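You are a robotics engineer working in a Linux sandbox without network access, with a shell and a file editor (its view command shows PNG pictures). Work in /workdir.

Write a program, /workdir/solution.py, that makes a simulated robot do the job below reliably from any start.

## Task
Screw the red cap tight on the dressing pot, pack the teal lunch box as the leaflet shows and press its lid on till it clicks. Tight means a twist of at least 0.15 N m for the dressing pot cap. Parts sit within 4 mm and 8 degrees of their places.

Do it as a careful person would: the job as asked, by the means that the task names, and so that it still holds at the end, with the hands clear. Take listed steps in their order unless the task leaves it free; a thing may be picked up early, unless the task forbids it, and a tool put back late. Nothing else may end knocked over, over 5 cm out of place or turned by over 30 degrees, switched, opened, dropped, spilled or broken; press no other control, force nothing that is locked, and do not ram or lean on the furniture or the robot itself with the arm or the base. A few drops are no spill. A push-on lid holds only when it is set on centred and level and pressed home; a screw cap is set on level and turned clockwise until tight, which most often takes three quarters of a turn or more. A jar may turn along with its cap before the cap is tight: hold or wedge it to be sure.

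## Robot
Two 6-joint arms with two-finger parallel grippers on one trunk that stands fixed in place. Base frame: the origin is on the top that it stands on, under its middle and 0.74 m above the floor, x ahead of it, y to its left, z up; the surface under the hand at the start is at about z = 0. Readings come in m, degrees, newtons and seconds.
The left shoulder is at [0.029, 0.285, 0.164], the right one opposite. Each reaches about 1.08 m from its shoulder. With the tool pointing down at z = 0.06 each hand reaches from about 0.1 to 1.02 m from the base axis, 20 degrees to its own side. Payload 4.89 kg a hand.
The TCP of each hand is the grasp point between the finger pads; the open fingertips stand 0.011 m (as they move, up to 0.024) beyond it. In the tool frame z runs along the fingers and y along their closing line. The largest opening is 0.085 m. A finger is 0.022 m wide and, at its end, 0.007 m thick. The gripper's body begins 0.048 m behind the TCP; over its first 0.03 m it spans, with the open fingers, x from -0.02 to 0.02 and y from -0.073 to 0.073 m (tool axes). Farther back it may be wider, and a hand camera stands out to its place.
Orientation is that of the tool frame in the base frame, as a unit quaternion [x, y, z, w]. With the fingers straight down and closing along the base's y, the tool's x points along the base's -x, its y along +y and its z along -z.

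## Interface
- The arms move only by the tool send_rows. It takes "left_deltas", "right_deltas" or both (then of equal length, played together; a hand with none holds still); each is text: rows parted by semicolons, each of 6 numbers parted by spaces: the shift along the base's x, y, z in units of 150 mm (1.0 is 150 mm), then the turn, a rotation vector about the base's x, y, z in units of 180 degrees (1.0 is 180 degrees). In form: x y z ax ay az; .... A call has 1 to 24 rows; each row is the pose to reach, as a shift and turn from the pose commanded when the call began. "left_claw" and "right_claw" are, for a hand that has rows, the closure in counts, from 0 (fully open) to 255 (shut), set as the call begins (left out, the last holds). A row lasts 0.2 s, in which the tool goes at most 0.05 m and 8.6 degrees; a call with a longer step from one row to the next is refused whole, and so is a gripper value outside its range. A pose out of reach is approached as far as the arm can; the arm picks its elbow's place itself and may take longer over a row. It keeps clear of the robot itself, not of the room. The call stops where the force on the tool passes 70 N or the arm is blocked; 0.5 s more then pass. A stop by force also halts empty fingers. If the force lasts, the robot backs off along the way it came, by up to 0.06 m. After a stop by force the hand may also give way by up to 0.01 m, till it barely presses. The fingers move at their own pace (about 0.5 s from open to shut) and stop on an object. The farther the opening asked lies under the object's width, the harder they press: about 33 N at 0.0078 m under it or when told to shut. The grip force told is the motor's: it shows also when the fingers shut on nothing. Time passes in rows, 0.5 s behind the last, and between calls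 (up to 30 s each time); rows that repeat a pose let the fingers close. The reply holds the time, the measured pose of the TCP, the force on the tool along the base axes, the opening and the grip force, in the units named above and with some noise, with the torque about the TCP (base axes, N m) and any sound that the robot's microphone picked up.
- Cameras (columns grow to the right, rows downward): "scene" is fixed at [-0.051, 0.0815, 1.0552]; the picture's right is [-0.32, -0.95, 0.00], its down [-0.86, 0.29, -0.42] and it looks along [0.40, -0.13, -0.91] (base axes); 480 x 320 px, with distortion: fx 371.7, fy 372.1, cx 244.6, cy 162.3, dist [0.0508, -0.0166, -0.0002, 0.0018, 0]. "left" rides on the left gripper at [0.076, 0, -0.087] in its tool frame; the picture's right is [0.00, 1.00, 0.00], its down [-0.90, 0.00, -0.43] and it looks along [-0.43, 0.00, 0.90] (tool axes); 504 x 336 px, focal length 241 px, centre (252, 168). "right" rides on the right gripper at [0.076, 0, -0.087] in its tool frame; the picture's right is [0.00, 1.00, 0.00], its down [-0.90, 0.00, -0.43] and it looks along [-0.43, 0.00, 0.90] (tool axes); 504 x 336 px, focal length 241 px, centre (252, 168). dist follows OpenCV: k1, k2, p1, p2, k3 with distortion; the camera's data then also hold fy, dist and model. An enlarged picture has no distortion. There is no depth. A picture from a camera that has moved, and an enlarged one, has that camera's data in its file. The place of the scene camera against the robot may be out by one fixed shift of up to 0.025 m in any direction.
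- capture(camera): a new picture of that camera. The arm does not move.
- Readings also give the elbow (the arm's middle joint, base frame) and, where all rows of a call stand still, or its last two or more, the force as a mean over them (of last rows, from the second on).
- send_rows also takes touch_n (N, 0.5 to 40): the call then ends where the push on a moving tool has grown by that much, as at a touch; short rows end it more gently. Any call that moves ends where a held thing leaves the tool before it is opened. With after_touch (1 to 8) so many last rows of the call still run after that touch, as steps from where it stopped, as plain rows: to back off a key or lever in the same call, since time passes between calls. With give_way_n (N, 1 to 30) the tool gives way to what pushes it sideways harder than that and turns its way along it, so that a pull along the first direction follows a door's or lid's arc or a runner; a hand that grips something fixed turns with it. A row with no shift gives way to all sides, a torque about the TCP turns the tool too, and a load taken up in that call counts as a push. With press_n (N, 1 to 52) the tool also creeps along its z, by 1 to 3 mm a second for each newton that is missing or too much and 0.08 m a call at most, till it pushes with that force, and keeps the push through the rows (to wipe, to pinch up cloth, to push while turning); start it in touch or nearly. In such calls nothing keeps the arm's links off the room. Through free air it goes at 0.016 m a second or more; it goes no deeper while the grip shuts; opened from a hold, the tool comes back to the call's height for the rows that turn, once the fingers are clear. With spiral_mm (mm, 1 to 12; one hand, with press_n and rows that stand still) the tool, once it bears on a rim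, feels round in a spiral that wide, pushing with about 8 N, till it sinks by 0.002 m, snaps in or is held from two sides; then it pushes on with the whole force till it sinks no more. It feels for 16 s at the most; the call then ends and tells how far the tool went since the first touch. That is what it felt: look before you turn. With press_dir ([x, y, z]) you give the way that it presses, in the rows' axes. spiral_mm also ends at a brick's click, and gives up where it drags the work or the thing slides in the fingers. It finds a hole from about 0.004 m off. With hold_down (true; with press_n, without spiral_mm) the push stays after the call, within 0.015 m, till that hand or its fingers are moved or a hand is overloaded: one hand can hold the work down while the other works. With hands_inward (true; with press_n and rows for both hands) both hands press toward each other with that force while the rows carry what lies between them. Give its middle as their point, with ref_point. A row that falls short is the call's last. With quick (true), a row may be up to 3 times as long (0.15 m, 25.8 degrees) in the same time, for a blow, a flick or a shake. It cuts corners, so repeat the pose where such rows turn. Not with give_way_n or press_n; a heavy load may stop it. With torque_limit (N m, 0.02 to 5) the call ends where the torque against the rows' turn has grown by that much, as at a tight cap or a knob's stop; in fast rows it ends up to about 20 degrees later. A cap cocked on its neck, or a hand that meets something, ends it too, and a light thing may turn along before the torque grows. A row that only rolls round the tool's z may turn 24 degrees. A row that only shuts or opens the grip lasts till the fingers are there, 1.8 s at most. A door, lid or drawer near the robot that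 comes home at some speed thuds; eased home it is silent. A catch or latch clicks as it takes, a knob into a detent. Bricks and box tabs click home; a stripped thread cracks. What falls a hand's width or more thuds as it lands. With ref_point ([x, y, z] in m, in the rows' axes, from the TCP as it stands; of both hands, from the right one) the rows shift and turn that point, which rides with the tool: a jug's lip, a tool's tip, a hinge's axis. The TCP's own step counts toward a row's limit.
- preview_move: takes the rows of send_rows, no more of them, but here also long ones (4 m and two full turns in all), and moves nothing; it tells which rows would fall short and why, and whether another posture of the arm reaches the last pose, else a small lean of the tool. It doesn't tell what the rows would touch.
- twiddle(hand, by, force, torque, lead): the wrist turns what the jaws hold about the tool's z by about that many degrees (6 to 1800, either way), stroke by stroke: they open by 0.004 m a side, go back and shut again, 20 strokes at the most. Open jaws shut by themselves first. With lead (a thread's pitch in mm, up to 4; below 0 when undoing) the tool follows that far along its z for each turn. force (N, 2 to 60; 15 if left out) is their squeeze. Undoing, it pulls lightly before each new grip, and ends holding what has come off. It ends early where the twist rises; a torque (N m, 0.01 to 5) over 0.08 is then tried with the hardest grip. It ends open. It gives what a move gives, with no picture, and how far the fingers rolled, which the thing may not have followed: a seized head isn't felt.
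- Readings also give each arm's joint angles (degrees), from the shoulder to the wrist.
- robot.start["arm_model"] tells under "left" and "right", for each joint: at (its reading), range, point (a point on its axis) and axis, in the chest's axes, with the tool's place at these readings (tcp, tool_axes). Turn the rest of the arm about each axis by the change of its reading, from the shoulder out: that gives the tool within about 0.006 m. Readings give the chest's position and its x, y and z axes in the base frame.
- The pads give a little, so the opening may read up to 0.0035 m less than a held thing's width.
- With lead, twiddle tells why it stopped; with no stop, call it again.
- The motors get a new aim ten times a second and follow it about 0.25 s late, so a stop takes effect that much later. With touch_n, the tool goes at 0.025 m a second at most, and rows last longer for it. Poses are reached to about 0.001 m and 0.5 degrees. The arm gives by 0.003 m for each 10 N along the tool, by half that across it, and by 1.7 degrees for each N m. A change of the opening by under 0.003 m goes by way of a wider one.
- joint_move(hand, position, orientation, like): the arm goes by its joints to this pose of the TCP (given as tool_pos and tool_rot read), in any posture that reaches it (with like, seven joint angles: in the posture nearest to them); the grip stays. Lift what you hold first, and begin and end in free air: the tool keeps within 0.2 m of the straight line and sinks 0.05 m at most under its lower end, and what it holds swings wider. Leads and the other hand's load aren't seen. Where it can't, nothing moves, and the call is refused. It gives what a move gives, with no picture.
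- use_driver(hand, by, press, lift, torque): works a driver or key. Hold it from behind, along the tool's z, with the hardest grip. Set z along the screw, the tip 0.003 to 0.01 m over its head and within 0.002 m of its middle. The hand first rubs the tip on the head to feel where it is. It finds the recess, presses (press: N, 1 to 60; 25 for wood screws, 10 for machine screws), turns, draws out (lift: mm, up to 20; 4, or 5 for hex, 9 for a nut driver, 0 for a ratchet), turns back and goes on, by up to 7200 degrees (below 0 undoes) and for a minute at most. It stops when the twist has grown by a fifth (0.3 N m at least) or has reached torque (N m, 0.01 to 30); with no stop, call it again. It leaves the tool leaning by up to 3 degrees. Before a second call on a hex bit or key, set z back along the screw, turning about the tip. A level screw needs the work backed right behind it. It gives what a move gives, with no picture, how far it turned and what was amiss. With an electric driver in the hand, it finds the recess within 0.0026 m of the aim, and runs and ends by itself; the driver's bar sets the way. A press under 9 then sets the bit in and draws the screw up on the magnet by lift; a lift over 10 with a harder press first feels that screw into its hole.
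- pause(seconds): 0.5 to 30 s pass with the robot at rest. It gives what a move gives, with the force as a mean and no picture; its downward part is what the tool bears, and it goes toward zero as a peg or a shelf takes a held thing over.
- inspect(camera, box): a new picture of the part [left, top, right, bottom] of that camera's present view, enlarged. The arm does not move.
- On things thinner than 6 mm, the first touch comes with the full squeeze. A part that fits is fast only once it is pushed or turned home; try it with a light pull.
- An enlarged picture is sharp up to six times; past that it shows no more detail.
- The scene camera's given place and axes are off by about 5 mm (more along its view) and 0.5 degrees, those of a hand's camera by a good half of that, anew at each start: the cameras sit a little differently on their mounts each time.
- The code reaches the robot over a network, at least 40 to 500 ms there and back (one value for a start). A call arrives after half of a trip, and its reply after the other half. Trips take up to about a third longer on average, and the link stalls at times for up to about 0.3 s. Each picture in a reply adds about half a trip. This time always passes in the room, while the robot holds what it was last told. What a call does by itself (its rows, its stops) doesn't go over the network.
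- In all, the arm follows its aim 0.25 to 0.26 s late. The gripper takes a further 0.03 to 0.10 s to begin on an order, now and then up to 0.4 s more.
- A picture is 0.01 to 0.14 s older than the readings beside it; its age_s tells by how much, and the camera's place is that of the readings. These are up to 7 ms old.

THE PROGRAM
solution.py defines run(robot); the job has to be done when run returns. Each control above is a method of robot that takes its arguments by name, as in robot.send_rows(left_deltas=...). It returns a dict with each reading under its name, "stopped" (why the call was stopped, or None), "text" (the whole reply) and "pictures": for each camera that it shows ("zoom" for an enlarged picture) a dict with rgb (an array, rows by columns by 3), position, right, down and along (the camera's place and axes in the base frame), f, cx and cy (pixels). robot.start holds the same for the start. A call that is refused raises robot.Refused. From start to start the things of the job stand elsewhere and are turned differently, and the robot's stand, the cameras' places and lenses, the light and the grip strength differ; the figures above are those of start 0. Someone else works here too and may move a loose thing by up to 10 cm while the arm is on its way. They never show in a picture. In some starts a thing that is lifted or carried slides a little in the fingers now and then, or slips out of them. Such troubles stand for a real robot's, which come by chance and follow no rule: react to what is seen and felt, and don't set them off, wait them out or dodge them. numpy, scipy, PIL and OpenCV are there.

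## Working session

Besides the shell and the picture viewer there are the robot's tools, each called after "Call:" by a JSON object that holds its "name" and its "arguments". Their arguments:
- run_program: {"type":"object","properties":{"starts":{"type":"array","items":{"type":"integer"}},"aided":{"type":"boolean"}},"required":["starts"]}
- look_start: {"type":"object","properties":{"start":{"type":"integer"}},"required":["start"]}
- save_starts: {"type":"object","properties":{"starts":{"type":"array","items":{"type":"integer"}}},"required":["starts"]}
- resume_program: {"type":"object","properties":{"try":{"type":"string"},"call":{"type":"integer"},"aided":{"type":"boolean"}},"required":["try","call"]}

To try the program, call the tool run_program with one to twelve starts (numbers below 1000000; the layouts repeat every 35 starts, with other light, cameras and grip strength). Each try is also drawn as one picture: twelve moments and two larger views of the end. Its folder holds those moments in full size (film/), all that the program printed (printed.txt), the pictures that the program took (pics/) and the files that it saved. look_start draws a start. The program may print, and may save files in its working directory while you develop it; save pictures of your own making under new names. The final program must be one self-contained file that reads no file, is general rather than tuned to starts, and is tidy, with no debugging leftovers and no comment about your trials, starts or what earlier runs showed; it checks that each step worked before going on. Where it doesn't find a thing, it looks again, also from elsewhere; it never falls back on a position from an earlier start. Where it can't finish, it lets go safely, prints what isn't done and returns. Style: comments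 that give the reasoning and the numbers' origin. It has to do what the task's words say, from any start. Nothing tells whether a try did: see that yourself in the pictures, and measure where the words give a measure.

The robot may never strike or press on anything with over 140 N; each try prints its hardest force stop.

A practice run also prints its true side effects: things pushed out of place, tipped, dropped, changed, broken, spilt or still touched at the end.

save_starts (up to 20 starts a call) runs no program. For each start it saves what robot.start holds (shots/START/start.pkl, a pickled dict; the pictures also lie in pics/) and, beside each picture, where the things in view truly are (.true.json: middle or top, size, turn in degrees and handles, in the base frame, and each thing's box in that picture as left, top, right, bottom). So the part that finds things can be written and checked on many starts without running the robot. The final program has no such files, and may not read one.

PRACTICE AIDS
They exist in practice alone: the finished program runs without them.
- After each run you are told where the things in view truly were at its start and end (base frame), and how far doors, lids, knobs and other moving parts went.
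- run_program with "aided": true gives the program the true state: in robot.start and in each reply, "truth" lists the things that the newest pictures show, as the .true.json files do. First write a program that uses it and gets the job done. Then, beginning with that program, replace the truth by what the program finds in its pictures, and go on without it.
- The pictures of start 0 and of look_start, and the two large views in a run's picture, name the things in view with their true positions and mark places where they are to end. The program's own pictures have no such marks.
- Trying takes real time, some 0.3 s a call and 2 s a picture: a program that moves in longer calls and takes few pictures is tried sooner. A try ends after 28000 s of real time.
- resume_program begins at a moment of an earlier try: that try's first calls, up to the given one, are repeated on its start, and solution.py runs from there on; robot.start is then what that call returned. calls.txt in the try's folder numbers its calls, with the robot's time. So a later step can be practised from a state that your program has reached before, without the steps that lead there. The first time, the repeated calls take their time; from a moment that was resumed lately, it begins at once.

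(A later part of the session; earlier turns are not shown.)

```bash
cd /workdir; ls; cat mk.sh; grep -n "def best_fit" -A75 src/30_vision.py
```

```text
__pycache__
chk.py
collect.py
data
dbg.py
dev.py
e1.py
e10.py
e11.py
e12.py
e13.py
e14.py
e2.py
e3.py
e4.py
e5.py
e6.py
e7.py
e8.py
e9.py
e_res.py
ed.py
exp_base.py
final.py
fit0.py
fit1.py
fit2.py
fit3.py
fit4.py
lg.sh
mk.sh
mkres.py
mont.py
off.py
p1.py
p2.py
p3.py
pics
room.py
rp.py
runs
sh.sh
shots
showc.py
sim.py
solution.py
src
src_020
src_023
src_025
src_029
src_030
src_031
src_035
src_038
start0
t_232.py
t_232b.py
t_42.py
t_44.py
t_bd.py
t_box.py
t_bx.py
t_cal.py
t_cal2.py
t_cal3.py
t_cal4.py
t_col.py
t_cw.py
t_edge.py
t_ex.py
t_extra.py
t_f.py
t_fit.py
t_fk.py
t_in.py
t_kin.py
t_lc.py
t_lf.py
t_low.py
t_m.py
t_mk.py
t_one.py
t_prof.py
t_r.py
t_ry.py
t_s2.py
t_s3.py
t_sa.py
t_sb.py
t_sb2.py
t_self.py
t_self2.py
t_shape.py
t_shape2.py
t_show.py
t_side.py
t_spot.py
t_st.py
t_t.py
t_top.py
t_top2.py
t_top3.py
t_v.py
t_way.py
t_x.py
t_x2.py
v
x_explore.py
cat src/*.py > final.py; cat final.py dbg.py "$@" > solution.py; python -c "
import ast;ast.parse(open('solution.py').read())"; python -m pyflakes final.py 2>/dev/null; wc -l final.py
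337:def best_fit(part, views, middle, yaw, likely):
338-    """Fit a part whose middle and yaw are roughly known, in whichever way it has come to rest.
339-    Some likely poses are among the first guesses, which tells apart poses that look alike."""
340-    def merit(fit):     # nothing sinks into the table, and things mostly stand upright
341-        return (fit.share - 0.3 * (looks_wrong(part, fit.pose, views) or lacks_a_piece(fit, views))
342-                - 0.1 * round(tilt_of(fit.pose) / 90) - 40 * max(0, -0.001 - lowest(part, fit.pose)))
343-
344-    def fits(rest, yaws):
345-        return [Fit(part, views, shift(middle) @ turn(Z * angle) @ turn(rest) @ shift(-part.middle), spread)
346-                for angle in yaws]
347-
348-    # The slim fork shows little of a roll about its length, and cannot rest so.
349-    spread = FREE / [1, 1, 1, 30 if part is FORK else 1, 1, 1]
350-    # A nearly square blot tells little about the yaw.
351-    upright = [0] if not part.turns else yaw + np.arange(0, 360 / part.turns, 180 if part.size[0] > 0.1 else 45)
352-    best = max(fits(0 * Z, upright) + [Fit(part, views, pose, spread) for pose in likely], key=merit)
353-    if part is SALAD:       # its two halves look alike, and one may have been taken for the other
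354-        best = max([best] + [Fit(part, views, best.pose @ shift(X * x), spread) for x in (-0.062, 0.062)], key=merit)
355-    # Dropped, a part may lean on something, or have toppled.
356-    yaws = yaw + np.arange(0, 360, 180 if part.size[0] > 0.1 else 45)
357-    for tilt in (90, 180, 45, 135) if part.sides else (30, 55):
358-        if merit(best) < 0.78:      # a true fit of a thing in plain sight scores more
359-            for axis in (X, Y) if part.turns == 2 else (X, Y, -X, -Y) if part.turns else (Y,):
360-                best = max([best] + fits(axis * tilt, upright if tilt == 180 else yaws), key=merit)
361-    best = Fit(part, views, best.pose, spread)
362-    # Tilt and height are the least sure.  Across a board's edge a small part leans by 10 degrees
363-    # or more, and the lid by 3; if it leans less, it simply lies flat on something.
364-    if tilt_of(best.pose) < np.degrees(0.7 * BOARD_TOP / part.size[0]):
365-        level = turn(Z * yaw_of(best.pose))
366-        level[:3, 3] = apply(best.pose, part.middle) - part.middle
367-        height = np.round(level[2, 3] / BOARD_TOP) * BOARD_TOP
368-        if abs(height - level[2, 3]) < 0.003 and 0 <= height <= 2 * BOARD_TOP:
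369-            flat = Fit(part, views, shift(Z * (height - level[2, 3])) @ level, ON_THE_TABLE, NEAR_REACH)
370-            flat.shares, flat.share, flat.doubt = best.shares, best.share, best.doubt
371-            return flat
372-    return best
```

```bash
cd /workdir; sh mk.sh; cp final.py solution.py; cat src/10_head.py src/20_parts.py src/30_vision.py
```

```text
2200 final.py
"""Cap the dressing pot, pack the teal lunch box as its leaflet shows and click the lid on.

The hand cameras do all the seeing.  Each part is found by its colour, and its pose is measured
by fitting the outline of its known shape to enlarged pictures.  The cells of the box leave about
1 mm of play, so a part is measured once more in the fingers, right over the box, before it goes in.

Where there is a choice of hand, grasp or viewpoint, each option gets a cost and the cheapest
clear one is taken.  The weights of these costs only rank options; none of them decides what is safe.

Lengths are in metres, angles in degrees and forces in newtons.  A pose is a 4 x 4 matrix, in the
base frame unless said otherwise.
"""
import itertools
import re
from collections import namedtuple
from contextlib import suppress

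import cv2
import numpy as np
from scipy import ndimage
from scipy.spatial.transform import Rotation

X, Y, Z = np.eye(3)


class Trouble(Exception):
    """A step did not work; the caller looks again and tries anew."""


class NoWay(Trouble):
    """A hand could not get to where it was sent; another pose may do."""


# ---------------------------------------------------------------------------------------------
# Poses

def shift(vector):
    pose = np.eye(4)
    pose[:3, 3] = vector
    return pose


def turn(rotation_vector):
    pose = np.eye(4)
    pose[:3, :3] = cv2.Rodrigues(np.radians(np.asarray(rotation_vector, float)))[0]
    return pose


def inverse(pose):
    return np.linalg.inv(pose)


def apply(pose, points):
    return np.asarray(points) @ pose[:3, :3].T + pose[:3, 3]


def unit(vector):
    return vector / (np.linalg.norm(vector, axis=-1, keepdims=True) + 1e-12)


def turn_between(start, end):
    """The rotation vector, about the base's axes, that takes one pose's axes to the other's."""
    return Rotation.from_matrix(end[:3, :3] @ start[:3, :3].T).as_rotvec(degrees=True)


def gap(start, end):
    """How far two poses lie apart: (distance, angle)."""
    return np.linalg.norm(end[:3, 3] - start[:3, 3]), np.linalg.norm(turn_between(start, end))


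def angle_between(a, b):
    return np.degrees(np.arccos(np.clip(unit(a) @ unit(b), -1, 1)))


def tilt_of(pose):
    return angle_between(pose[:3, 2], Z)


def yaw_of(pose):
    return np.degrees(np.arctan2(pose[1, 0], pose[0, 0]))


def blend(start, end, share):
    """The pose at a share of the straight way from start to end."""
    pose = turn(turn_between(start, end) * share) @ start
    pose[:3, 3] = start[:3, 3] + (end[:3, 3] - start[:3, 3]) * share
    return pose


def pointing_down(point, yaw, lean=0.0):
    """A tool pose, fingers down.  At yaw 0 they close along y, with the camera on the -x side;
    a lean above 0 swings the gripper's body away from the camera's side."""
    return shift(point) @ turn(Z * yaw) @ turn(Y * (180 + lean))


# ---------------------------------------------------------------------------------------------
# The things on the table.  Each has its origin in the middle of its underside, z up and x along
# its length.  The sizes were measured in calibrated pictures from many sides.

WALL = 0.003        # the thickness of the walls and dividers


def rounded_block(length, width, bottom, top, corner, bevel=0.001, middle=0.0):
    """Points on a block with round corners and edges; a cylinder if the corners meet."""
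    points = []
    steps = 13 if 2 * corner > 0.9 * width else 5
    for quarter, (sx, sy) in enumerate(((1, 1), (-1, 1), (-1, -1), (1, -1))):
        for around, up in itertools.product(np.radians(np.linspace(0, 90, steps) + 90 * quarter),
                                            np.radians([0, 45, 90])):
            radius, rise = corner - bevel + bevel * np.cos(up), bevel * (np.sin(up) - 1)
            x = middle + sx * (length / 2 - corner) + radius * np.cos(around)
            y = sy * (width / 2 - corner) + radius * np.sin(around)
            points += [[x, y, top + rise], [x, y, bottom - rise]]
    return np.array(points)


def cylinder(diameter, bottom, top):
    return rounded_block(diameter, diameter, bottom, top, diameter / 2, 0.0012)


def rim(length, width, height, corner):
    """The four straight stretches of a tub's rim, as (start, end)."""
    x, y = (length - WALL) / 2, (width - WALL) / 2
    return [line for side in (-1, 1) for line in ([[corner - x, side * y, height], [x - corner, side * y, height]],
                                                  [[side * x, corner - y, height], [side * x, y - corner, height]])]


def ring(diameter, height):
    """A round rim, as short straight stretches."""
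    points = [apply(turn(Z * angle), [(diameter - WALL) / 2, 0, height]) for angle in range(0, 361, 15)]
    return list(zip(points, points[1:]))


# A way to hold a part: its width there, how high the fingertips stand, the places along the tool's
# x to choose from, and the tool's yaw.  All count with the part resting as a rotation vector says.
Pinch = namedtuple('Pinch', 'width tips slides yaw rest', defaults=[(0,), 0, 0 * Z])


class Part:
    """A rigid thing as the cameras see it and the fingers take it.

    pieces: (colour, points) of convex pieces whose outline shows against other colours.
    ridges: (start, end) of the tops of thin walls, which show as bright lines.
    turns: in how many turns about z it looks the same; 0 for a round thing.
    trusted_above: lower down, the outline is lost in the table's mirror image.
    pattern: its look from above at pattern_height, as rectangles (weight, length, width, x of
    the middle) laid over each other.  Its colour fills those of positive weight, not the others.
    base: about how high above the table its underside usually lies.
    marked: 1 if its top has a mouth or a print and its underside is blank, -1 for the reverse.
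    sides: if it can topple, the rotation vectors to the sides from which it can be stood up again.
    blocks: (low corner, high corner) of what the hands must keep off.
    pinches: it is packed by the first; the others serve to move it out of an awkward place.
    """

    def __init__(self, name, size, colour, pieces=(), ridges=(), turns=2, trusted_above=-1.0, pattern=None,
                 pattern_height=None, base=0.004, marked=0, sides=(), blocks=None, pinches=()):
        self.name, self.size, self.colour = name, np.array(size), colour
        self.pieces, self.ridges = list(pieces), np.array(ridges, float)
        self.turns, self.trusted_above = turns, trusted_above
        self.pattern = pattern or [(-1, size[0] + 0.03, size[1] + 0.03, 0), (1, size[0], size[1], 0)]
        self.pattern_height, self.base = size[2] / 2 if pattern_height is None else pattern_height, base
        self.marked, self.sides, self.pinches = marked, sides, pinches
        self.middle, self.radius = Z * size[2] / 2, np.linalg.norm(size) / 2
        self.corners = np.array(list(itertools.product((-0.5, 0.5), (-0.5, 0.5), (0, 1)))) * self.size
        self.hull = np.vstack([points for _, points in self.pieces]) if self.pieces else self.corners
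        self.blocks = np.array(blocks or [(self.corners[0], self.corners[-1])])
        radius = min(min(size) / 2, 0.012)
        axes = [np.linspace(-half, half, int(np.ceil(half / 0.016)) + 1) for half in self.size / 2 - radius]
        self.balls = np.array([[*(centre + self.middle), radius] for centre in itertools.product(*axes)])

    def resting(self, rest):
        """The part's pose when it is turned by a rotation vector and lies on the origin."""
        pose = turn(rest) @ shift(-self.middle)
        return shift(-Z * apply(pose, self.hull)[:, 2].min()) @ pose

    def around(self, pose, margin=0.006):
        """The corners of a block that holds the part with a margin."""
        return apply(pose, self.corners + np.sign(self.corners - self.middle) * margin)


def wall(start, end, top):
    """A wall of the box along a line (x, y), as a block."""
    return np.append(np.minimum(start, end) - WALL / 2, 0), np.append(np.maximum(start, end) + WALL / 2, top)


def walls_round(middle, length, width, top):
    corners = np.array([[-1, -1], [1, -1], [1, 1], [-1, 1]]) * [length - WALL, width - WALL] / 2 + middle
    return [wall(start, end, top) for start, end in zip(corners, np.roll(corners, 1, 0))]


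# Its ridges are the long divider, the cross divider, and the fork's two rests and two end stops.
# Its blocks are the outer walls, the three dividers and the kerbs round the ice brick's seat.
BOX = Part('lunch box', (0.200, 0.135, 0.066), 'teal', [('teal', rounded_block(0.200, 0.135, 0.004, 0.066, 0.006))],
           ridges=[[[-0.09, 0.03725, 0.054], [0.09, 0.03725, 0.054]], [[0.0345, -0.045, 0.036], [0.0345, 0.02, 0.036]]]
           + [[[side * x, 0.042, z], [side * x, 0.061, z]]
              for side in (-1, 1) for x, z in ((0.053, 0.046), (0.0765, 0.056))],
           turns=1, trusted_above=0.06, pattern_height=0.066, base=0,
           pattern=[(-1, 0.224, 0.159, 0), (1, 0.200, 0.135, 0), (0, 0.186, 0.121, 0)],
           blocks=walls_round([0, 0], 0.200, 0.135, 0.066) + walls_round([-0.032, -0.0145], 0.118, 0.063, 0.012)
           + [wall([-0.098, 0.03725], [0.098, 0.03725], 0.054), wall([0.0345, -0.066], [0.0345, 0.036], 0.036),
              wall([0.0345, -0.0145], [0.098, -0.0145], 0.036)])
ICE = Part('ice brick', (0.110, 0.055, 0.016), 'blue',
           [('blue', rounded_block(0.111, 0.0554, 0, 0.016, 0.004, 0.0035))], marked=1, sides=[Y * 90],
           pinches=[Pinch(0.055, 0.006, (0, -0.012, 0.012))]
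           + [Pinch(width, tips, (0, -0.02, 0.02, -0.04, 0.04), rest=rest) for width, tips, rest in
              ((0.055, 0.004, 0 * Z), (0.055, 0.004, Y * 180), (0.016, 0.025, X * 90), (0.016, 0.025, -X * 90))])
# Cream hardly shows against the white board, so the salad tub is known by its rim and divider.
# It is wider than the fingers open, and is carried by that divider.
SALAD = Part('salad tub', (0.127, 0.097, 0.040), 'bright',
             ridges=rim(0.127, 0.097, 0.040, 0.006) + [[[0, -0.041, 0.040], [0, 0.041, 0.040]]],
             pattern=[(1, 0.129, 0.099, 0)] + [(weight, 0.056 - inset, 0.088 - inset, x) for x in (-0.031, 0.031)
                                               for weight, inset in ((-1, 0), (0, 0.016))],
             pattern_height=0.040, base=0.006,
             pinches=[Pinch(0.004, 0.025, yaw=90), Pinch(0.004, 0.03, (-0.02, 0.02), 90)])
POT = Part('dressing pot', (0.042, 0.042, 0.056), 'yellow',
           [('yellow', cylinder(0.042, 0, 0.0475)), ('yellow', cylinder(0.037, 0.040, 0.056))], turns=0,
           ridges=ring(0.038, 0.056), sides=[Y * 90], pinches=[Pinch(0.042, 0.022)])
CAP = Part('cap', (0.044, 0.044, 0.014), 'red', [('red', cylinder(0.0444, 0, 0.014))], turns=0,
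           marked=-1, sides=[Y * 90], pinches=[Pinch(0.044, 0.003), Pinch(0.044, 0.003, rest=Y * 180)])
CAP_SEAT = 0.047        # height of the tight cap's lower edge on the pot
# Dropped, the capped pot may come to stand on its cap, and then shows little but yellow.
CAPPED_POT = Part('capped dressing pot', (0.044, 0.044, CAP_SEAT + 0.014), 'red or yellow',
                  [('yellow', cylinder(0.042, 0, CAP_SEAT)), ('red', cylinder(0.0444, CAP_SEAT, CAP_SEAT + 0.014))],
                  turns=0, pattern_height=0.048, sides=[Y * 90],
                  pinches=[Pinch(0.044, CAP_SEAT + 0.003), Pinch(0.042, 0.018), Pinch(0.042, 0.018, rest=Y * 180)])
CHICKPEAS = Part('chickpea tub', (0.058, 0.046, 0.056), 'orange',
                 [('orange', np.vstack([rounded_block(0.0538, 0.0414, 0, 0.004, 0.005, 0.002),
                                        rounded_block(0.0584, 0.0462, 0.052, 0.057, 0.005, 0.002)]))],
                 ridges=rim(0.0586, 0.0464, 0.057, 0.004), marked=1, sides=[X * 90, Y * 90],
                 pinches=[Pinch(0.046, 0.046), Pinch(0.044, 0.022), Pinch(0.056, 0.022, yaw=90)])
FORK = Part('fork', (0.145, 0.022, 0.008), 'green',
            [('green', rounded_block(0.104, 0.012, 0, 0.008, 0.001, middle=-0.0205)),
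             ('green', rounded_block(0.046, 0.0214, 0, 0.008, 0.001, middle=0.0495))], turns=1,
            pattern=[(-1, 0.165, 0.040, 0), (1, 0.145, 0.014, 0), (1, 0.046, 0.022, 0.0495)], base=0.016,
            pinches=[Pinch(0.012, 0.0, (0, -0.01, 0.01)), Pinch(0.012, 0.002, np.arange(-0.06, 0.02, 0.01))])
LID_TOP = 0.014
LID = Part('lid', (0.208, 0.142, 0.036), 'teal',
           [('teal', rounded_block(0.208, 0.1428, 0, LID_TOP, 0.009, 0.0035)),
            ('handle', rounded_block(0.070, 0.0156, LID_TOP - 0.002, 0.0368, 0.0038, 0.0038))],
           pattern=[(-1, 0.232, 0.166, 0), (1, 0.208, 0.142, 0), (-12, 0.070, 0.016, 0)],
           pattern_height=0.016, base=0.008,
           blocks=[([-0.104, -0.071, 0], [0.104, 0.071, LID_TOP]), ([-0.035, -0.008, 0], [0.035, 0.008, 0.036])],
           pinches=[Pinch(0.016, 0.017)])

# Two boards lie under the parts; on the white one the fork lies on rests twice as high.
BOARD_TOP = 0.008
GREY_BOARD = Part('grey board', (0.260, 0.240, BOARD_TOP), 'grey')
WHITE_BOARD = Part('white board', (0.260, 0.200, BOARD_TOP), 'grey')
BOARDS = (GREY_BOARD, WHITE_BOARD)
# The leaflet stands across the far side and leans back; its origin is the middle of its foot.
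LEAFLET = Part('leaflet', (0.006, 0.420, 0.320), 'grey', pattern_height=0.003, base=0,
               pattern=[(-1, 0.07, 0.49, 0), (1, 0.035, 0.425, 0.0175)],
               blocks=[([-0.01, -0.22, 0], [0.05, 0.22, 0.33])])
LEAFLET_LEAN = 33

# The leaflet's steps in their order: each part's place in the box (x, y, z of its underside).
# The fork's tines point to +x.
PLACES = {ICE: (-0.032, -0.0145, 0.004), SALAD: (-0.032, -0.0144, 0.020), CAPPED_POT: (0.0666, 0.0114, 0.004),
          CHICKPEAS: (0.0665, -0.04025, 0.004), FORK: (0, 0.0516, 0.046), LID: (0, 0, 0.056)}
CONTENTS = [part for part in PLACES if part is not LID]
FLAT_PARTS = (ICE, FORK)


# ---------------------------------------------------------------------------------------------
# Seeing

PICTURE_SIZE = np.array([504, 336])
FOCAL_LENGTH = 240.9
# The stated place of a hand camera in the tool frame; its axes are right, down and along.
CAMERA = np.array([[0, -0.9027, -0.4303, 0.076], [1, 0, 0, 0], [0, -0.4303, 0.9027, -0.087], [0, 0, 0, 1]])
# A line of sight 12 degrees above the picture's middle passes well clear of the fingers.
SIGHT = CAMERA[:3, :3] @ [0, -np.sin(np.radians(12)), np.cos(np.radians(12))]

# Each camera's colour cast is taken out by bringing the table's wood to this mix of red, green
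# and blue.  Wood then has a hue of about 33 degrees and a saturation under 0.55.
WOOD = np.array([1.23, 1.0, 0.71], np.float32)
# colour: the least saturation at each of some hues.  Light from the wood pulls the hue of a shaded
# side toward the wood's own, and takes the saturation out of blue.
COLOURS = {'red': {-16: 0.42, 8: 0.42, 19: 0.64}, 'orange': {13: 0.58, 26: 0.58, 31: 0.63},
           'yellow': {32: 0.76, 37: 0.66, 46: 0.55, 68: 0.55}, 'green': {70: 0.33, 126: 0.33},
           'teal': {147: 0.24, 185: 0.24, 200: 0.30}, 'blue': {203: 0.30, 212: 0.22, 240: 0.18}}
< truncated lines 283-394 >
...ends[side]) / np.diff(ends)[side])[:, None]
        spots = points[side] * (1 - share) + np.roll(points, -1, 0)[side] * share
        outward = unit(sides[side][:, ::-1] * [1, -1])
        keep = spots[:, 2] > part.trusted_above
        for (other_colour, _), (_, other) in zip(part.pieces, hulls):
            if other is not pixels and colour != 'handle' and other_colour != 'handle':
                keep &= [cv2.pointPolygonTest(other.astype(np.float32), tuple(pixel), True) < -1
                         for pixel in view.project(apply(pose, spots))]
        yield colour, spots[keep], outward[keep]


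def find_steps(view, colour, pixels, outward, size, reach, any_edge):
    """Along each outward line, where the colour ends: (offset in pixels, whether it was found).
    Glare and deep shade wipe colours out; with any_edge, a sharp change of any kind then counts."""
    glint = int(np.clip(0.005 / size, 3, 16))       # samples, of half a pixel, in 2.5 mm
    count = 2 * int(np.ceil(reach))
    offsets = np.arange(-count - 8 - glint, count + 9 + glint) / 2
    lines = view.sample(pixels[:, None] + offsets[:, None] * outward[:, None])
    shares = colour_share(lines, colour)
    if colour != 'handle':
        # A rounded edge glints white; a thin bright line right beyond the colour belongs to it.
        light = np.log(lines[..., 2] + 10)
        thin = light - ndimage.grey_opening(light, (1, 2 * glint + 1))
        behind = ndimage.maximum_filter1d(shares, glint + 1, origin=glint // 2)
        shares = np.maximum(shares, np.minimum(ramp(thin, 0.12, 0.1), behind))
    lines, shares, offsets = lines[:, glint:-glint], shares[:, glint:-glint], offsets[glint:-glint]

    def falls(values):      # the mean over four pixels before each place, less that over four behind it
        total = np.cumsum(values, axis=1)
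        return (2 * total[:, 8:-8] - total[:, :-16] - total[:, 16:]) / 8

    step, nearness = falls(shares), 1 - 0.3 * (offsets[8:-8] / (reach + 1)) ** 2
    rows, best = np.arange(len(step)), (step * nearness).argmax(1)
    found = step[rows, best] > 0.4
    if any_edge:
        contrast = np.linalg.norm(falls(np.log(lines + 12)), axis=2)
        sharpest = contrast.argmax(1)
        best = np.where(found, best, sharpest)
        found |= (contrast[rows, sharpest] > 0.25) & (np.abs(sharpest - count) < count)
    # The edge lies at the steepest change of colour close to that step.
    slope = np.linalg.norm(lines[:, 2:] - lines[:, :-2], axis=2)[rows[:, None], best[:, None] + np.arange(3, 13)]
    weight = (slope - 0.6 * slope.max(1, keepdims=True)).clip(0) + 1e-6
    return offsets[best + 4] + 0.5 * (weight @ np.arange(10)) / weight.sum(1), found


def find_ridges(view, pixels, across, half_width, reach):
    """Along each line, the middle of a bright stripe: (offset in pixels, its contrast)."""
    fine = 4        # samples in half a stripe
    step = np.maximum(half_width, 0.9)[:, None] / fine
    count = int(np.ceil(reach / np.median(step))) + 1
    offsets = np.arange(-count - 2 * fine, count + 2 * fine + 1) * step
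    lines = np.mean([view.sample(pixels[:, None] + offsets[..., None] * across[:, None]
                                 + slide * across[:, None, ::-1] * [1, -1]) for slide in (-2, 0, 2)], axis=0)
    light = np.log(lines[..., 1] + 2 * lines[..., 2] + 30)
    flank = np.append(-np.ones(fine - 1), 0)
    stripe = np.concatenate([flank, np.full(2 * fine - 1, 2 * fine / (2 * fine - 1)), flank[::-1]])
    stripe -= stripe.mean()
    contrast = ndimage.correlate1d(light, stripe / stripe.clip(0).sum(), axis=1)[:, 2 * fine:-2 * fine]
    best = (contrast * (1 - 0.4 * np.linspace(-1, 1, 2 * count + 1) ** 2))[:, 1:-1].argmax(1) + 1
    before, peak, after = (contrast[np.arange(len(best)), best + k] for k in (-1, 0, 1))
    between = np.clip((after - before) / (4 * peak - 2 * before - 2 * after + 1e-9), -1, 1)
    return (best - count + between) * step[:, 0], peak


def find_edges(view, part, pose, reach, any_edge=False, only=None):
    """Match the part's outline and ridges, or only its outline of one colour, to the picture,
    within reach of where they should be.

    Returns the matched points (part frame), for each the plane through the camera on which the
    picture puts it (camera frame, scaled to give distances in pixels), and how many were tried."""
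    lines = list(outline_points(view, part, pose))
    if len(part.ridges) and angle_between(view.camera[:3, 3] - apply(pose, part.ridges[0, 0]), pose[:3, 2]) < 65:
        points, across = [], []
        for start, end in part.ridges:
            count = int(np.ceil(np.linalg.norm(end - start) / min(0.004, part.radius / 14)))
            points.append(start + (end - start) * (np.arange(count)[:, None] + 0.5) / count)
            along = np.diff(view.project(apply(pose, [start, end])), axis=0)
            across.append(np.repeat(unit(along[:, ::-1] * [1, -1]), count, axis=0))
        lines.append((None, np.vstack(points), np.vstack(across)))
    matched, planes, tried = [np.zeros((0, 3))], [np.zeros((0, 3))], 0
    for colour, points, directions in lines:
        others, world = view.things.keys() - {part}, apply(pose, points)
        # An edge does not show behind another thing, nor before one of its own colour.
        shown = (view.shows(world) & ~view.crosses(others, world)
                 & ~view.crosses([other for other in others if other.colour == colour], world, np.inf))
        if not shown.any() or only not in (None, colour):
            continue
        points, directions = points[shown], directions[shown]
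        pixels, size = view.project(apply(pose, points)), view.pixel_size(apply(pose, points))
        pixel_reach = np.clip(reach / np.median(size), 2, 60)
        if colour is None:
            offsets, contrast = find_ridges(view, pixels, directions, WALL / 2 / size, pixel_reach)
            found = contrast > 0.06
            if part is not BOX:     # the box's walls and dividers could pass for a tub's rim
                found &= colour_share(view.sample((pixels + offsets[:, None] * directions)[None]), 'teal')[0] < 0.5
        else:
            offsets, found = find_steps(view, colour, pixels, directions, np.median(size), pixel_reach, any_edge)
        edge = ((pixels - view.centre) * directions).sum(1) + offsets
        matched.append(points[found])
        planes.append((np.column_stack([directions, -edge / view.focal]) / size[:, None])[found])
        tried += len(points)
    return np.vstack(matched), np.vstack(planes), tried


def nudge(six):
    """A small move: a shift, then a rotation vector in radians."""
    return shift(six[:3]) @ turn(np.degrees(six[3:]))


def spreads(x, y, z, about_x, about_y, about_z):
    return np.append([x, y, z], np.radians([about_x, about_y, about_z]))


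# How far a fit may be expected to move a part from the first guess.
FREE = spreads(0.03, 0.03, 0.02, 15, 15, 20)
ON_THE_TABLE = spreads(0.03, 0.03, 1e-5, 0.002, 0.002, 20)
LAST_LOOK = spreads(0.003, 0.003, 1e-4, 0.1, 0.1, 2)
IN_THE_BOX = spreads(0.01, 0.01, 0.01, 4, 4, 10)
# In the tool's axes.  The flat pads fix three of these, and a load slides along the fingers first.
IN_THE_FINGERS = spreads(0.0007, 0.0005, 0.004, 0.7, 4, 0.7)
SHAKEN = spreads(0.008, 0.001, 0.008, 1.4, 10, 1.4)
MOUNT = spreads(0.004, 0.004, 0.004, 0.4, 0.4, 0.4)     # a little over the stated error of a hand camera
# How far from their expected places edges are looked for, round by round.
FAR_REACH = (0.016, 0.012, 0.007, 0.004, 0.002, 0.0012)
NEAR_REACH = (0.006, 0.003, 0.0015, 0.0012)


class Fit:
    """The pose at which a part best matches some views, by robust least squares.

    spread tells how far it may differ from the guess, about the anchor (the part's middle if left
    out).  With a hand given, the place of that hand's camera is solved for too.  A part that is
    expected at the guess may do without its colour in the last rounds.  shares tells for each
    view what share of the edges in sight were found where the pose puts them."""

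    def __init__(self, part, views, guess, spread=FREE, reaches=FAR_REACH, anchor=None, hand=None, expected=False):
        anchor = guess @ shift(part.middle) if anchor is None else anchor
        stiffness = 1 / np.append(spread, MOUNT) ** 2
        moved = np.zeros(12)
        self.part, self.pose = part, guess
        for reach in reaches:
            edges = [find_edges(view, part, self.pose, reach, expected and reach <= 0.002) for view in views]
            for _ in range(4):
                normal, pull = np.diag(stiffness), -stiffness * moved
                for view, (points, planes, _) in zip(views, edges):
                    slopes, misses = self.misses(view, points, planes, anchor @ shift(moved[:3]))
                    slopes[:, 6:] *= view.hand is hand
                    # Blur shifts an edge by up to 0.6 mm toward its darker side, so that much is no miss.
                    tolerance = max(0.6, max(0.0006, reach / 4) / view.pixel_size(self.pose[:3, 3]))
                    # Neighbouring edge points share their errors, so each counts as good to 3 pixels.
                    weighted = slopes / (1 + (misses / tolerance) ** 2)[:, None] ** 1.5 / 3 ** 2
                    normal, pull = normal + weighted.T @ slopes, pull - weighted.T @ misses
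                change = np.linalg.solve(normal, pull)
                pivot = anchor @ shift(moved[:3])
                self.pose = pivot @ nudge(change[:6]) @ inverse(pivot) @ self.pose
                moved += change
                if hand is not None:
                    hand.mount = hand.mount @ nudge(change[6:])
        self.doubt = np.sqrt(np.diag(np.linalg.inv(normal)))[:6]
        self.hits = np.array([(np.abs(self.misses(view, points, planes, anchor)[1])
                               < max(1.0, 0.0008 / view.pixel_size(self.pose[:3, 3]))).sum()
                              for view, (points, planes, _) in zip(views, edges)])
        self.tried = np.array([tried for _, _, tried in edges])
        self.shares = self.hits / np.maximum(self.tried, 20)
        self.share = self.hits.sum() / max(self.tried.sum(), 20)

    def misses(self, view, points, planes, pivot):
        """By how many pixels each point misses its edge, and how that changes with the unknowns."""
        world = apply(self.pose, points)
        in_camera, in_pivot = apply(inverse(view.camera), world), apply(inverse(pivot), world)
        normals = planes @ view.camera[:3, :3].T @ pivot[:3, :3]
        slopes = np.hstack([normals, np.cross(in_pivot, normals), -planes, -np.cross(in_camera, planes)])
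        return slopes, (planes * in_camera).sum(1)


def confirm(part, views, pose, spread=LAST_LOOK, anchor=None):
    """Fit a part that should be within a few millimetres of a pose."""
    return Fit(part, views, pose, spread, FAR_REACH[2:], anchor, expected=True)


def looks_wrong(part, pose, views):
    """Whether a view shows a blank face where the pose has the marked one, or the reverse."""
    patch = np.stack(np.meshgrid(*[np.linspace(-0.31, 0.31, 40)] * 2, [0.0]), -1).reshape(-1, 3) * min(part.size[:2])
    for view, side in itertools.product(views, (1, -1) if part.marked else ()):
        points = apply(pose, patch + part.middle * (1 + side))
        if (angle_between(view.camera[:3, 3] - points[0], side * pose[:3, 2]) < 60 and view.shows(points).all()
                and not view.crosses(view.things.keys() - {part}, points).any()):
            light = np.log(view.sample(view.project(points).reshape(40, 40, 2)).sum(-1) + 20)
            grain = np.std(light - cv2.GaussianBlur(light, (0, 0), 6))
            if (grain > 0.05) != (side == part.marked):     # blank faces give under 0.035, marked ones over 0.07
                return True
    return False


def lacks_a_piece(fit, views):
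    """Whether a fit of the capped pot rests on one colour alone, as on the open pot or the loose cap."""
    for colour, _ in fit.part.pieces if fit.part is CAPPED_POT else ():
        edges = [find_edges(view, fit.part, fit.pose, 0.002, only=colour) for view in views]
        if sum(len(points) for points, _, _ in edges) < 0.35 * sum(tried for _, _, tried in edges):
            return True
    return False


def lowest(part, pose):
    return apply(pose, part.hull)[:, 2].min()


def best_fit(part, views, middle, yaw, likely):
    """Fit a part whose middle and yaw are roughly known, in whichever way it has come to rest.
    Some likely poses are among the first guesses, which tells apart poses that look alike."""
    def merit(fit):     # nothing sinks into the table, and things mostly stand upright
        return (fit.share - 0.3 * (looks_wrong(part, fit.pose, views) or lacks_a_piece(fit, views))
                - 0.1 * round(tilt_of(fit.pose) / 90) - 40 * max(0, -0.001 - lowest(part, fit.pose)))

    def fits(rest, yaws):
        return [Fit(part, views, shift(middle) @ turn(Z * angle) @ turn(rest) @ shift(-part.middle), spread)
                for angle in yaws]

    # The slim fork shows little of a roll about its length, and cannot rest so.
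    spread = FREE / [1, 1, 1, 30 if part is FORK else 1, 1, 1]
    # A nearly square blot tells little about the yaw.
    upright = [0] if not part.turns else yaw + np.arange(0, 360 / part.turns, 180 if part.size[0] > 0.1 else 45)
    best = max(fits(0 * Z, upright) + [Fit(part, views, pose, spread) for pose in likely], key=merit)
    if part is SALAD:       # its two halves look alike, and one may have been taken for the other
        best = max([best] + [Fit(part, views, best.pose @ shift(X * x), spread) for x in (-0.062, 0.062)], key=merit)
    # Dropped, a part may lean on something, or have toppled.
    yaws = yaw + np.arange(0, 360, 180 if part.size[0] > 0.1 else 45)
    for tilt in (90, 180, 45, 135) if part.sides else (30, 55):
        if merit(best) < 0.78:      # a true fit of a thing in plain sight scores more
            for axis in (X, Y) if part.turns == 2 else (X, Y, -X, -Y) if part.turns else (Y,):
                best = max([best] + fits(axis * tilt, upright if tilt == 180 else yaws), key=merit)
    best = Fit(part, views, best.pose, spread)
    # Tilt and height are the least sure.  Across a board's edge a small part leans by 10 degrees
    # or more, and the lid by 3; if it leans less, it simply lies flat on something.
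    if tilt_of(best.pose) < np.degrees(0.7 * BOARD_TOP / part.size[0]):
        level = turn(Z * yaw_of(best.pose))
        level[:3, 3] = apply(best.pose, part.middle) - part.middle
        height = np.round(level[2, 3] / BOARD_TOP) * BOARD_TOP
        if abs(height - level[2, 3]) < 0.003 and 0 <= height <= 2 * BOARD_TOP:
            flat = Fit(part, views, shift(Z * (height - level[2, 3])) @ level, ON_THE_TABLE, NEAR_REACH)
            flat.shares, flat.share, flat.doubt = best.shares, best.share, best.doubt
            return flat
    return best
```

```bash
cd /workdir; cat src/70_handle.py
```

```text
# ---------------------------------------------------------------------------------------------
# Taking things up and setting them down

PAD = 0.008         # the pads bear on a thing about this far behind the fingertips
STEEPEST = 52       # the tool leans no more than this near the table
LETTING_GO = 0.014  # how far the fingers open to let go where there is room

# pose: the part's, as one of its look-alike turns.  grasp: the tool's pose in that frame.
Plan = namedtuple('Plan', 'cost hand part pose grasp width opening goal', defaults=[None])


def pinch_pose(pinch, slide=0.0, lean=0.0):
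    """The tool's pose over a resting part; leaning, it keeps the finger's lower corner at the tips' height."""
    height = pinch.tips + PAD * abs(np.cos(np.radians(lean))) + 0.011 * abs(np.sin(np.radians(lean)))
    return turn(Z * pinch.yaw) @ pointing_down([slide, 0, height], 0, lean) @ shift(Z * (PAD - fingertip(pinch.width)))


def above(tool, opening):
    """Tool poses drawn back along their own line till the empty hand is above the clutter."""
    balls = place_balls(tool, gripper_balls(opening))
    rise = np.maximum(CLUTTER + WAY_MARGIN + 0.002 - (balls[..., 2] - balls[..., 3]).min(1), 0.04)
    tool = tool.copy()
    tool[:, :3, 3] -= tool[:, :3, 2] * (rise / np.maximum(-tool[:, 2, 2], 0.5))[:, None]
    return tool


def find_grasps(cell, part, leans=None):
    """The clear ways to take a part where it lies, the best first.  With leans given, only the
    pinch that it is packed by counts, with the tool leaning from the part's top by one of them."""
    pose = cell.table.poses[part]
    if not part.turns and tilt_of(pose) > 3:
        level = apply(inverse(pose), pose[:3, 3] + np.cross(Z, pose[:3, 2]))
        pose = pose @ turn(Z * np.degrees(np.arctan2(-level[0], level[1])))
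    poses = [pose @ turn(Z * angle) for angle in range(0, 360, 360 // part.turns if part.turns else 15)]
    plans = []
    daring = not leans and cell.setbacks % 4 > 1    # after two setbacks, two tries with shallow and tight grasps too
    for rank, pinch in enumerate(part.pinches[:1] if leans else part.pinches):
        width, upright = pinch.width, inverse(part.resting(pinch.rest))
        grasps = [((0.4 if leans else 0.06) * abs(lean) + 150 * abs(slide) + 1000 * short + rank,
                   upright @ pinch_pose(pinch, slide, lean) @ turn(Z * back) @ shift(-Z * short))
                  for back in ((0, 180) if part.turns == 1 else (0,)) for slide in pinch.slides
                  for lean in leans or range(-180, 180, 15)
                  for short in ((0, 0.005) if daring and pinch.tips > 0.01 else (0,))]
        options = [(cost, pose, grasp) for cost, grasp in grasps
                   if block_gap(place_balls(grasp[None], PALM), shift(part.middle), part.size / 2) > 0
                   for pose in poses if angle_between((pose @ grasp)[:3, 2], -Z) < STEEPEST]
        if not options:
            continue
        tools = np.array([pose @ grasp for _, pose, grasp in options])
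        # The fingers open as wide as the neighbours allow.  The hand must be clear when shut, when
        # open, when it has lifted the part, and all along its way in.
        for hand, play in itertools.product(cell.hands.values(), (0.024, 0.014, 0.005 if daring else 0.008)):
            opening = min(width + play, FULL_OPENING)
            high = above(tools, opening)
            checks = [hand.air(tools, width, (part,), 0), hand.air(tools, opening, (part,), 0),
                      hand.air(shift(Z * 0.085) @ tools, width, (part,), 0)]
            checks += [hand.air(tools + (high - tools) * share, opening, (part,), 0) for share in (0.25, 0.5, 1)]
            body, things = np.min(checks, 0)
            costs = (cell.whim(len(tools)) - 120 * play - 100 * np.minimum(body, 0.03) - 400 * np.minimum(things, 0.006)
                     + 8 * np.linalg.norm(tools[:, :3, 3] - hand.foot, axis=1) + 20 * tools[:, 2, 1] ** 2)
            plans += [Plan(options[k][0] + costs[k], hand, part, *options[k][1:], width, opening)
                      for k in np.flatnonzero((body > 0) & (things > (-0.002 if daring else 0.0005)))]
    return sorted(plans, key=lambda plan: plan.cost)


def choose_goal(hand, grasp, goals, costs, release=None):
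    """Of some poses for a part, the cheapest that the hand can bring it to: (cost, pose), or None.
    release: (part, opening), if the opened fingers are to be checked against the things there."""
    tools = goals @ grasp
    order = np.flatnonzero(-tools[:, 2, 2] > np.cos(np.radians(STEEPEST)))
    order = order[np.argsort(costs[order])[:300]]
    if not len(order):
        return None
    tools, (part, opening) = tools[order], release or (None, 0.05)
    if hand.load:       # it may have slid up between the fingers; it is then let go when their tips touch
        tools = shift(Z * 0.012) @ tools
    (body, things), high = hand.air(tools, opening, (part,), 0), hand.air(above(tools, opening), opening)
    body = np.min([body, high[0], hand.air(shift(Z * 0.085) @ tools, opening)[0]], 0)
    good = (body > 0.002) & (high[1] > 0.01) & ((things > 0.0005) | (release is None))
    totals = np.where(good, costs[order] - 100 * np.minimum(body, 0.03), np.inf)
    return (totals.min(), goals[order[totals.argmin()]]) if totals.min() < np.inf else None


def best_plan(plans, goal_for):
    """The cheapest of the first few grasps that have a goal, or None."""
    found = []
    for plan in plans[:400]:
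        if goal := goal_for(plan):
            found.append(plan._replace(cost=plan.cost + goal[0], goal=goal[1]))
        if len(found) == 10:
            break
    return min(found, key=lambda plan: plan.cost, default=None)


def pick(cell, plan):
    """Take a part up, after a last look from right above it."""
    hand, part = plan.hand, plan.part
    hand.set_opening(plan.opening)
    hand.go(above((plan.pose @ plan.grasp)[None], plan.opening)[0], then=[plan.pose @ plan.grasp])
    fit = confirm(part, [hand.picture(part.around(plan.pose, 0.012))], plan.pose)
    if fit.share < STILL_THERE or gap(fit.pose, plan.pose)[0] > 0.005:
        raise Trouble(f'the {part.name} has moved')
    tool = fit.pose @ plan.grasp
    hand.settle(above(tool[None], plan.opening)[0])
    if hand.feel(tool, 5) and gap(hand.pose, tool)[0] > (0.007 if cell.setbacks > 2 else 0.003):
        raise Trouble(f'the fingers met something on their way to the {part.name}')
    hand.grasp(plan.width)
    hand.take(part, fit.pose)
    hand.withdraw()


def measure_load(hand, views=()):
    """Measure how the part lies in the fingers: it may have slid or swung about the pads."""
    part, guess = hand.load, hand.pose @ hand.load_pose
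    views = [hand.picture(part.around(guess, 0.012)), *views]
    pads = hand.pose @ shift(Z * (fingertip(hand.opening) - PAD))
    # The fork is too light to swing, and its slim outline would hardly tell if it did.
    best = confirm(part, views, guess, IN_THE_FINGERS / ([1, 1, 1.5, 1, 8, 1] if part is FORK else 1), pads)
    for swing in (0, -15, 15, -30, 30):
        if best.share < 0.75 and part is not FORK:
            swung = pads @ turn(Y * swing) @ inverse(pads) @ guess
            fit = Fit(part, views, swung, SHAKEN, FAR_REACH, pads, expected=True)
            best = fit if fit.share > best.share + 0.05 else best
    if best.share < STILL_THERE:
        raise Trouble(f'the {part.name} does not lie in the fingers as it should')
    hand.load_pose = inverse(hand.pose) @ best.pose


def squared(load_pose):
    """The pose of a round part in the fingers, turned about its axis to face as its pinch does."""
    closing = load_pose[1, :3]
    return load_pose @ turn(Z * np.degrees(np.arctan2(-closing[0], closing[1])))


def release(hand, play):
    """Open the fingers by a little, and leave."""
    hand.set_opening(hand.opening + play)
    hand.let_go()
    hand.withdraw()


def set_down(hand, goal):
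    """Lower the load from above a free place until it touches, and let go."""
    tool = goal @ inverse(hand.load_pose)
    hand.settle(hand.raised(tool))
    hand.feel(shift(-Z * 0.02) @ tool)
    release(hand, LETTING_GO)


def set_aside(cell, hand):
    """Put what the hand holds on a free place nearby."""
    part = hand.load
    hand.withdraw()
    with suppress(Trouble):     # unmeasured, the touch will still find the table
        measure_load(hand)
    for rest in (0 * Z, *part.sides):
        places = cell.table.free_places(part, hand, rest, hand.pose[:3, 3])
        if goal := choose_goal(hand, inverse(hand.load_pose), *places, (part, hand.opening + LETTING_GO)):
            hand.go(hand.raised(goal[1] @ inverse(hand.load_pose)))
            return set_down(hand, goal[1])
    raise Trouble(f'there is no free place for the {part.name}')


def touch_top(cell, part, points, leans=(0, -15, 15)):
    """Set the shut fingers of a hand lightly on a part, at the first of some points that it has
    to be able to reach.  Returns the hand, and how far above that point its fingertips stopped."""
    options = []
    for hand, yaw, lean in itertools.product(cell.hands.values(), range(0, 360, 90), leans):
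        tools = np.array([pointing_down(point, yaw_of(cell.table.poses[BOX]) + yaw, lean) for point in points])
        tools = tools @ shift(-Z * fingertip(0))
        body, things = hand.air(np.concatenate([tools, above(tools, 0)]), 0, (part,), 0)
        if body.min() > 0:
            cost = hand.effort(tools[0]) + abs(lean) - 8000 * min(things.min(), 0.004) + cell.whim()
            options.append((cost, hand, tools[0]))
    if not options:
        raise Trouble(f'no hand can reach the {part.name}')
    _, hand, tool = min(options, key=lambda option: option[0])
    hand.set_opening(0)
    hand.go(above(tool[None], 0)[0], then=[tool])
    hand.feel(shift(-Z * 0.008) @ tool, 3)
    return hand, apply(hand.pose, Z * fingertip(0))[2] - 0.011 * np.sin(np.radians(tilt_of(hand.pose))) - points[0][2]


def draw_clear(cell, part):
    """Where the fingers cannot get round a part, draw it out under their tips: away from its
    neighbours, and toward the middle of the table."""
    table, pose = cell.table, cell.table.poses[part]
    # The tips go to where the upright through its middle leaves it.
    top = apply(pose, part.middle) + Z * np.min(part.size / 2 / (np.abs(pose[2, :3]) + 1e-9))
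    top[2] = min(top[2], apply(pose, part.hull)[:, 2].max())
    moves = np.array([apply(turn(Z * bearing), X * 0.05) for bearing in range(0, 360, 20)])
    ways = [place_balls(np.array([shift(move * share) for move in moves]) @ pose, part.balls)
            for share in (0.3, 0.6, 1)]
    free = np.min([table.thing_gap(balls, (part,), -1) for balls in ways], 0) > -0.003     # it may begin in touch
    if table.over_box(pose) or not free.any():
        raise Trouble(f'the {part.name} cannot be moved to where it is needed')
    costs = (100 * np.linalg.norm(top + moves - (table.landmark - X * 0.2), axis=1) + cell.whim(len(moves)) / 3
             - 200 * np.minimum(table.thing_gap(ways[-1], (part, *BOARDS), -1), 0.04))
    move = moves[free][costs[free].argmin()]
    hand, height = touch_top(cell, part, [top, top + move], (0, -15, 15, -30, 30))
    if abs(height) > 0.005:
        raise Trouble(f'the fingertips find no hold on the {part.name}')
    hand.send([shift(move * share) @ hand.pose for share in np.linspace(0, 1, 24)], press_n=5, press_dir=[0, 0, -1])
    hand.ease(5)
    hand.withdraw()


def can_be_stood_up(cell, part):
    """Whether a lying part has a grasp that leans far enough toward its top to set it down upright."""
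    return any(angle_between(plan.grasp[:3, 2], -Z) < STEEPEST for plan in find_grasps(cell, part))


def plan_move(cell, part, find):
    """A plan to move a part to a free place near the box, where both hands have room, or None.  It
    is to lie upright there so that find() succeeds, or else so that the next move can stand it up."""
    poses, grasps = cell.table.poses, find_grasps(cell, part)
    pose = poses[part]
    for rest in (0 * Z, *part.sides):
        places = {hand: cell.table.free_places(part, hand, rest, poses[BOX][:3, 3]) for hand in cell.hands.values()}
        useless = pose
        for _ in range(10):
            for goals, costs in places.values():    # near a useless pose, and facing its way, it is no better off
                near = np.linalg.norm((goals - useless)[:, :2, 3], axis=1) < 0.07
                costs[near & (goals[:, :3, 2] @ useless[:3, 2] > 0.7)] = np.inf
            plan = best_plan(grasps, lambda plan: choose_goal(plan.hand, plan.grasp, *places[plan.hand],
                                                              (part, plan.width + LETTING_GO)))
            if not plan:
                break
            poses[part] = plan.goal
            usable = can_be_stood_up(cell, part) if rest.any() else find()
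            poses[part] = pose
            if usable:
                return plan
            useless = plan.goal
    return None


def arrange(cell, part, find):
    """Return the way to do the next step that find() gives.  While there is none, because the part
    has toppled or lies awkwardly, move it."""
    for _ in range(5):
        if found := find():
            return found
        if plan := plan_move(cell, part, find):
            pick(cell, plan)
            plan.hand.go(plan.hand.raised(plan.goal @ plan.grasp))
            measure_load(plan.hand)
            set_down(plan.hand, plan.goal)
        else:
            draw_clear(cell, part)
        cell.locate(part)
    raise Trouble(f'the {part.name} does not come to lie as it is needed')


def fetch(cell, part, goal_for, leans=(0,)):
    """Take a part from its top, by a grasp that has a goal.  Returns the plan."""
    plan = arrange(cell, part, lambda: best_plan(find_grasps(cell, part, leans), goal_for))
    pick(cell, plan)
    return plan
```

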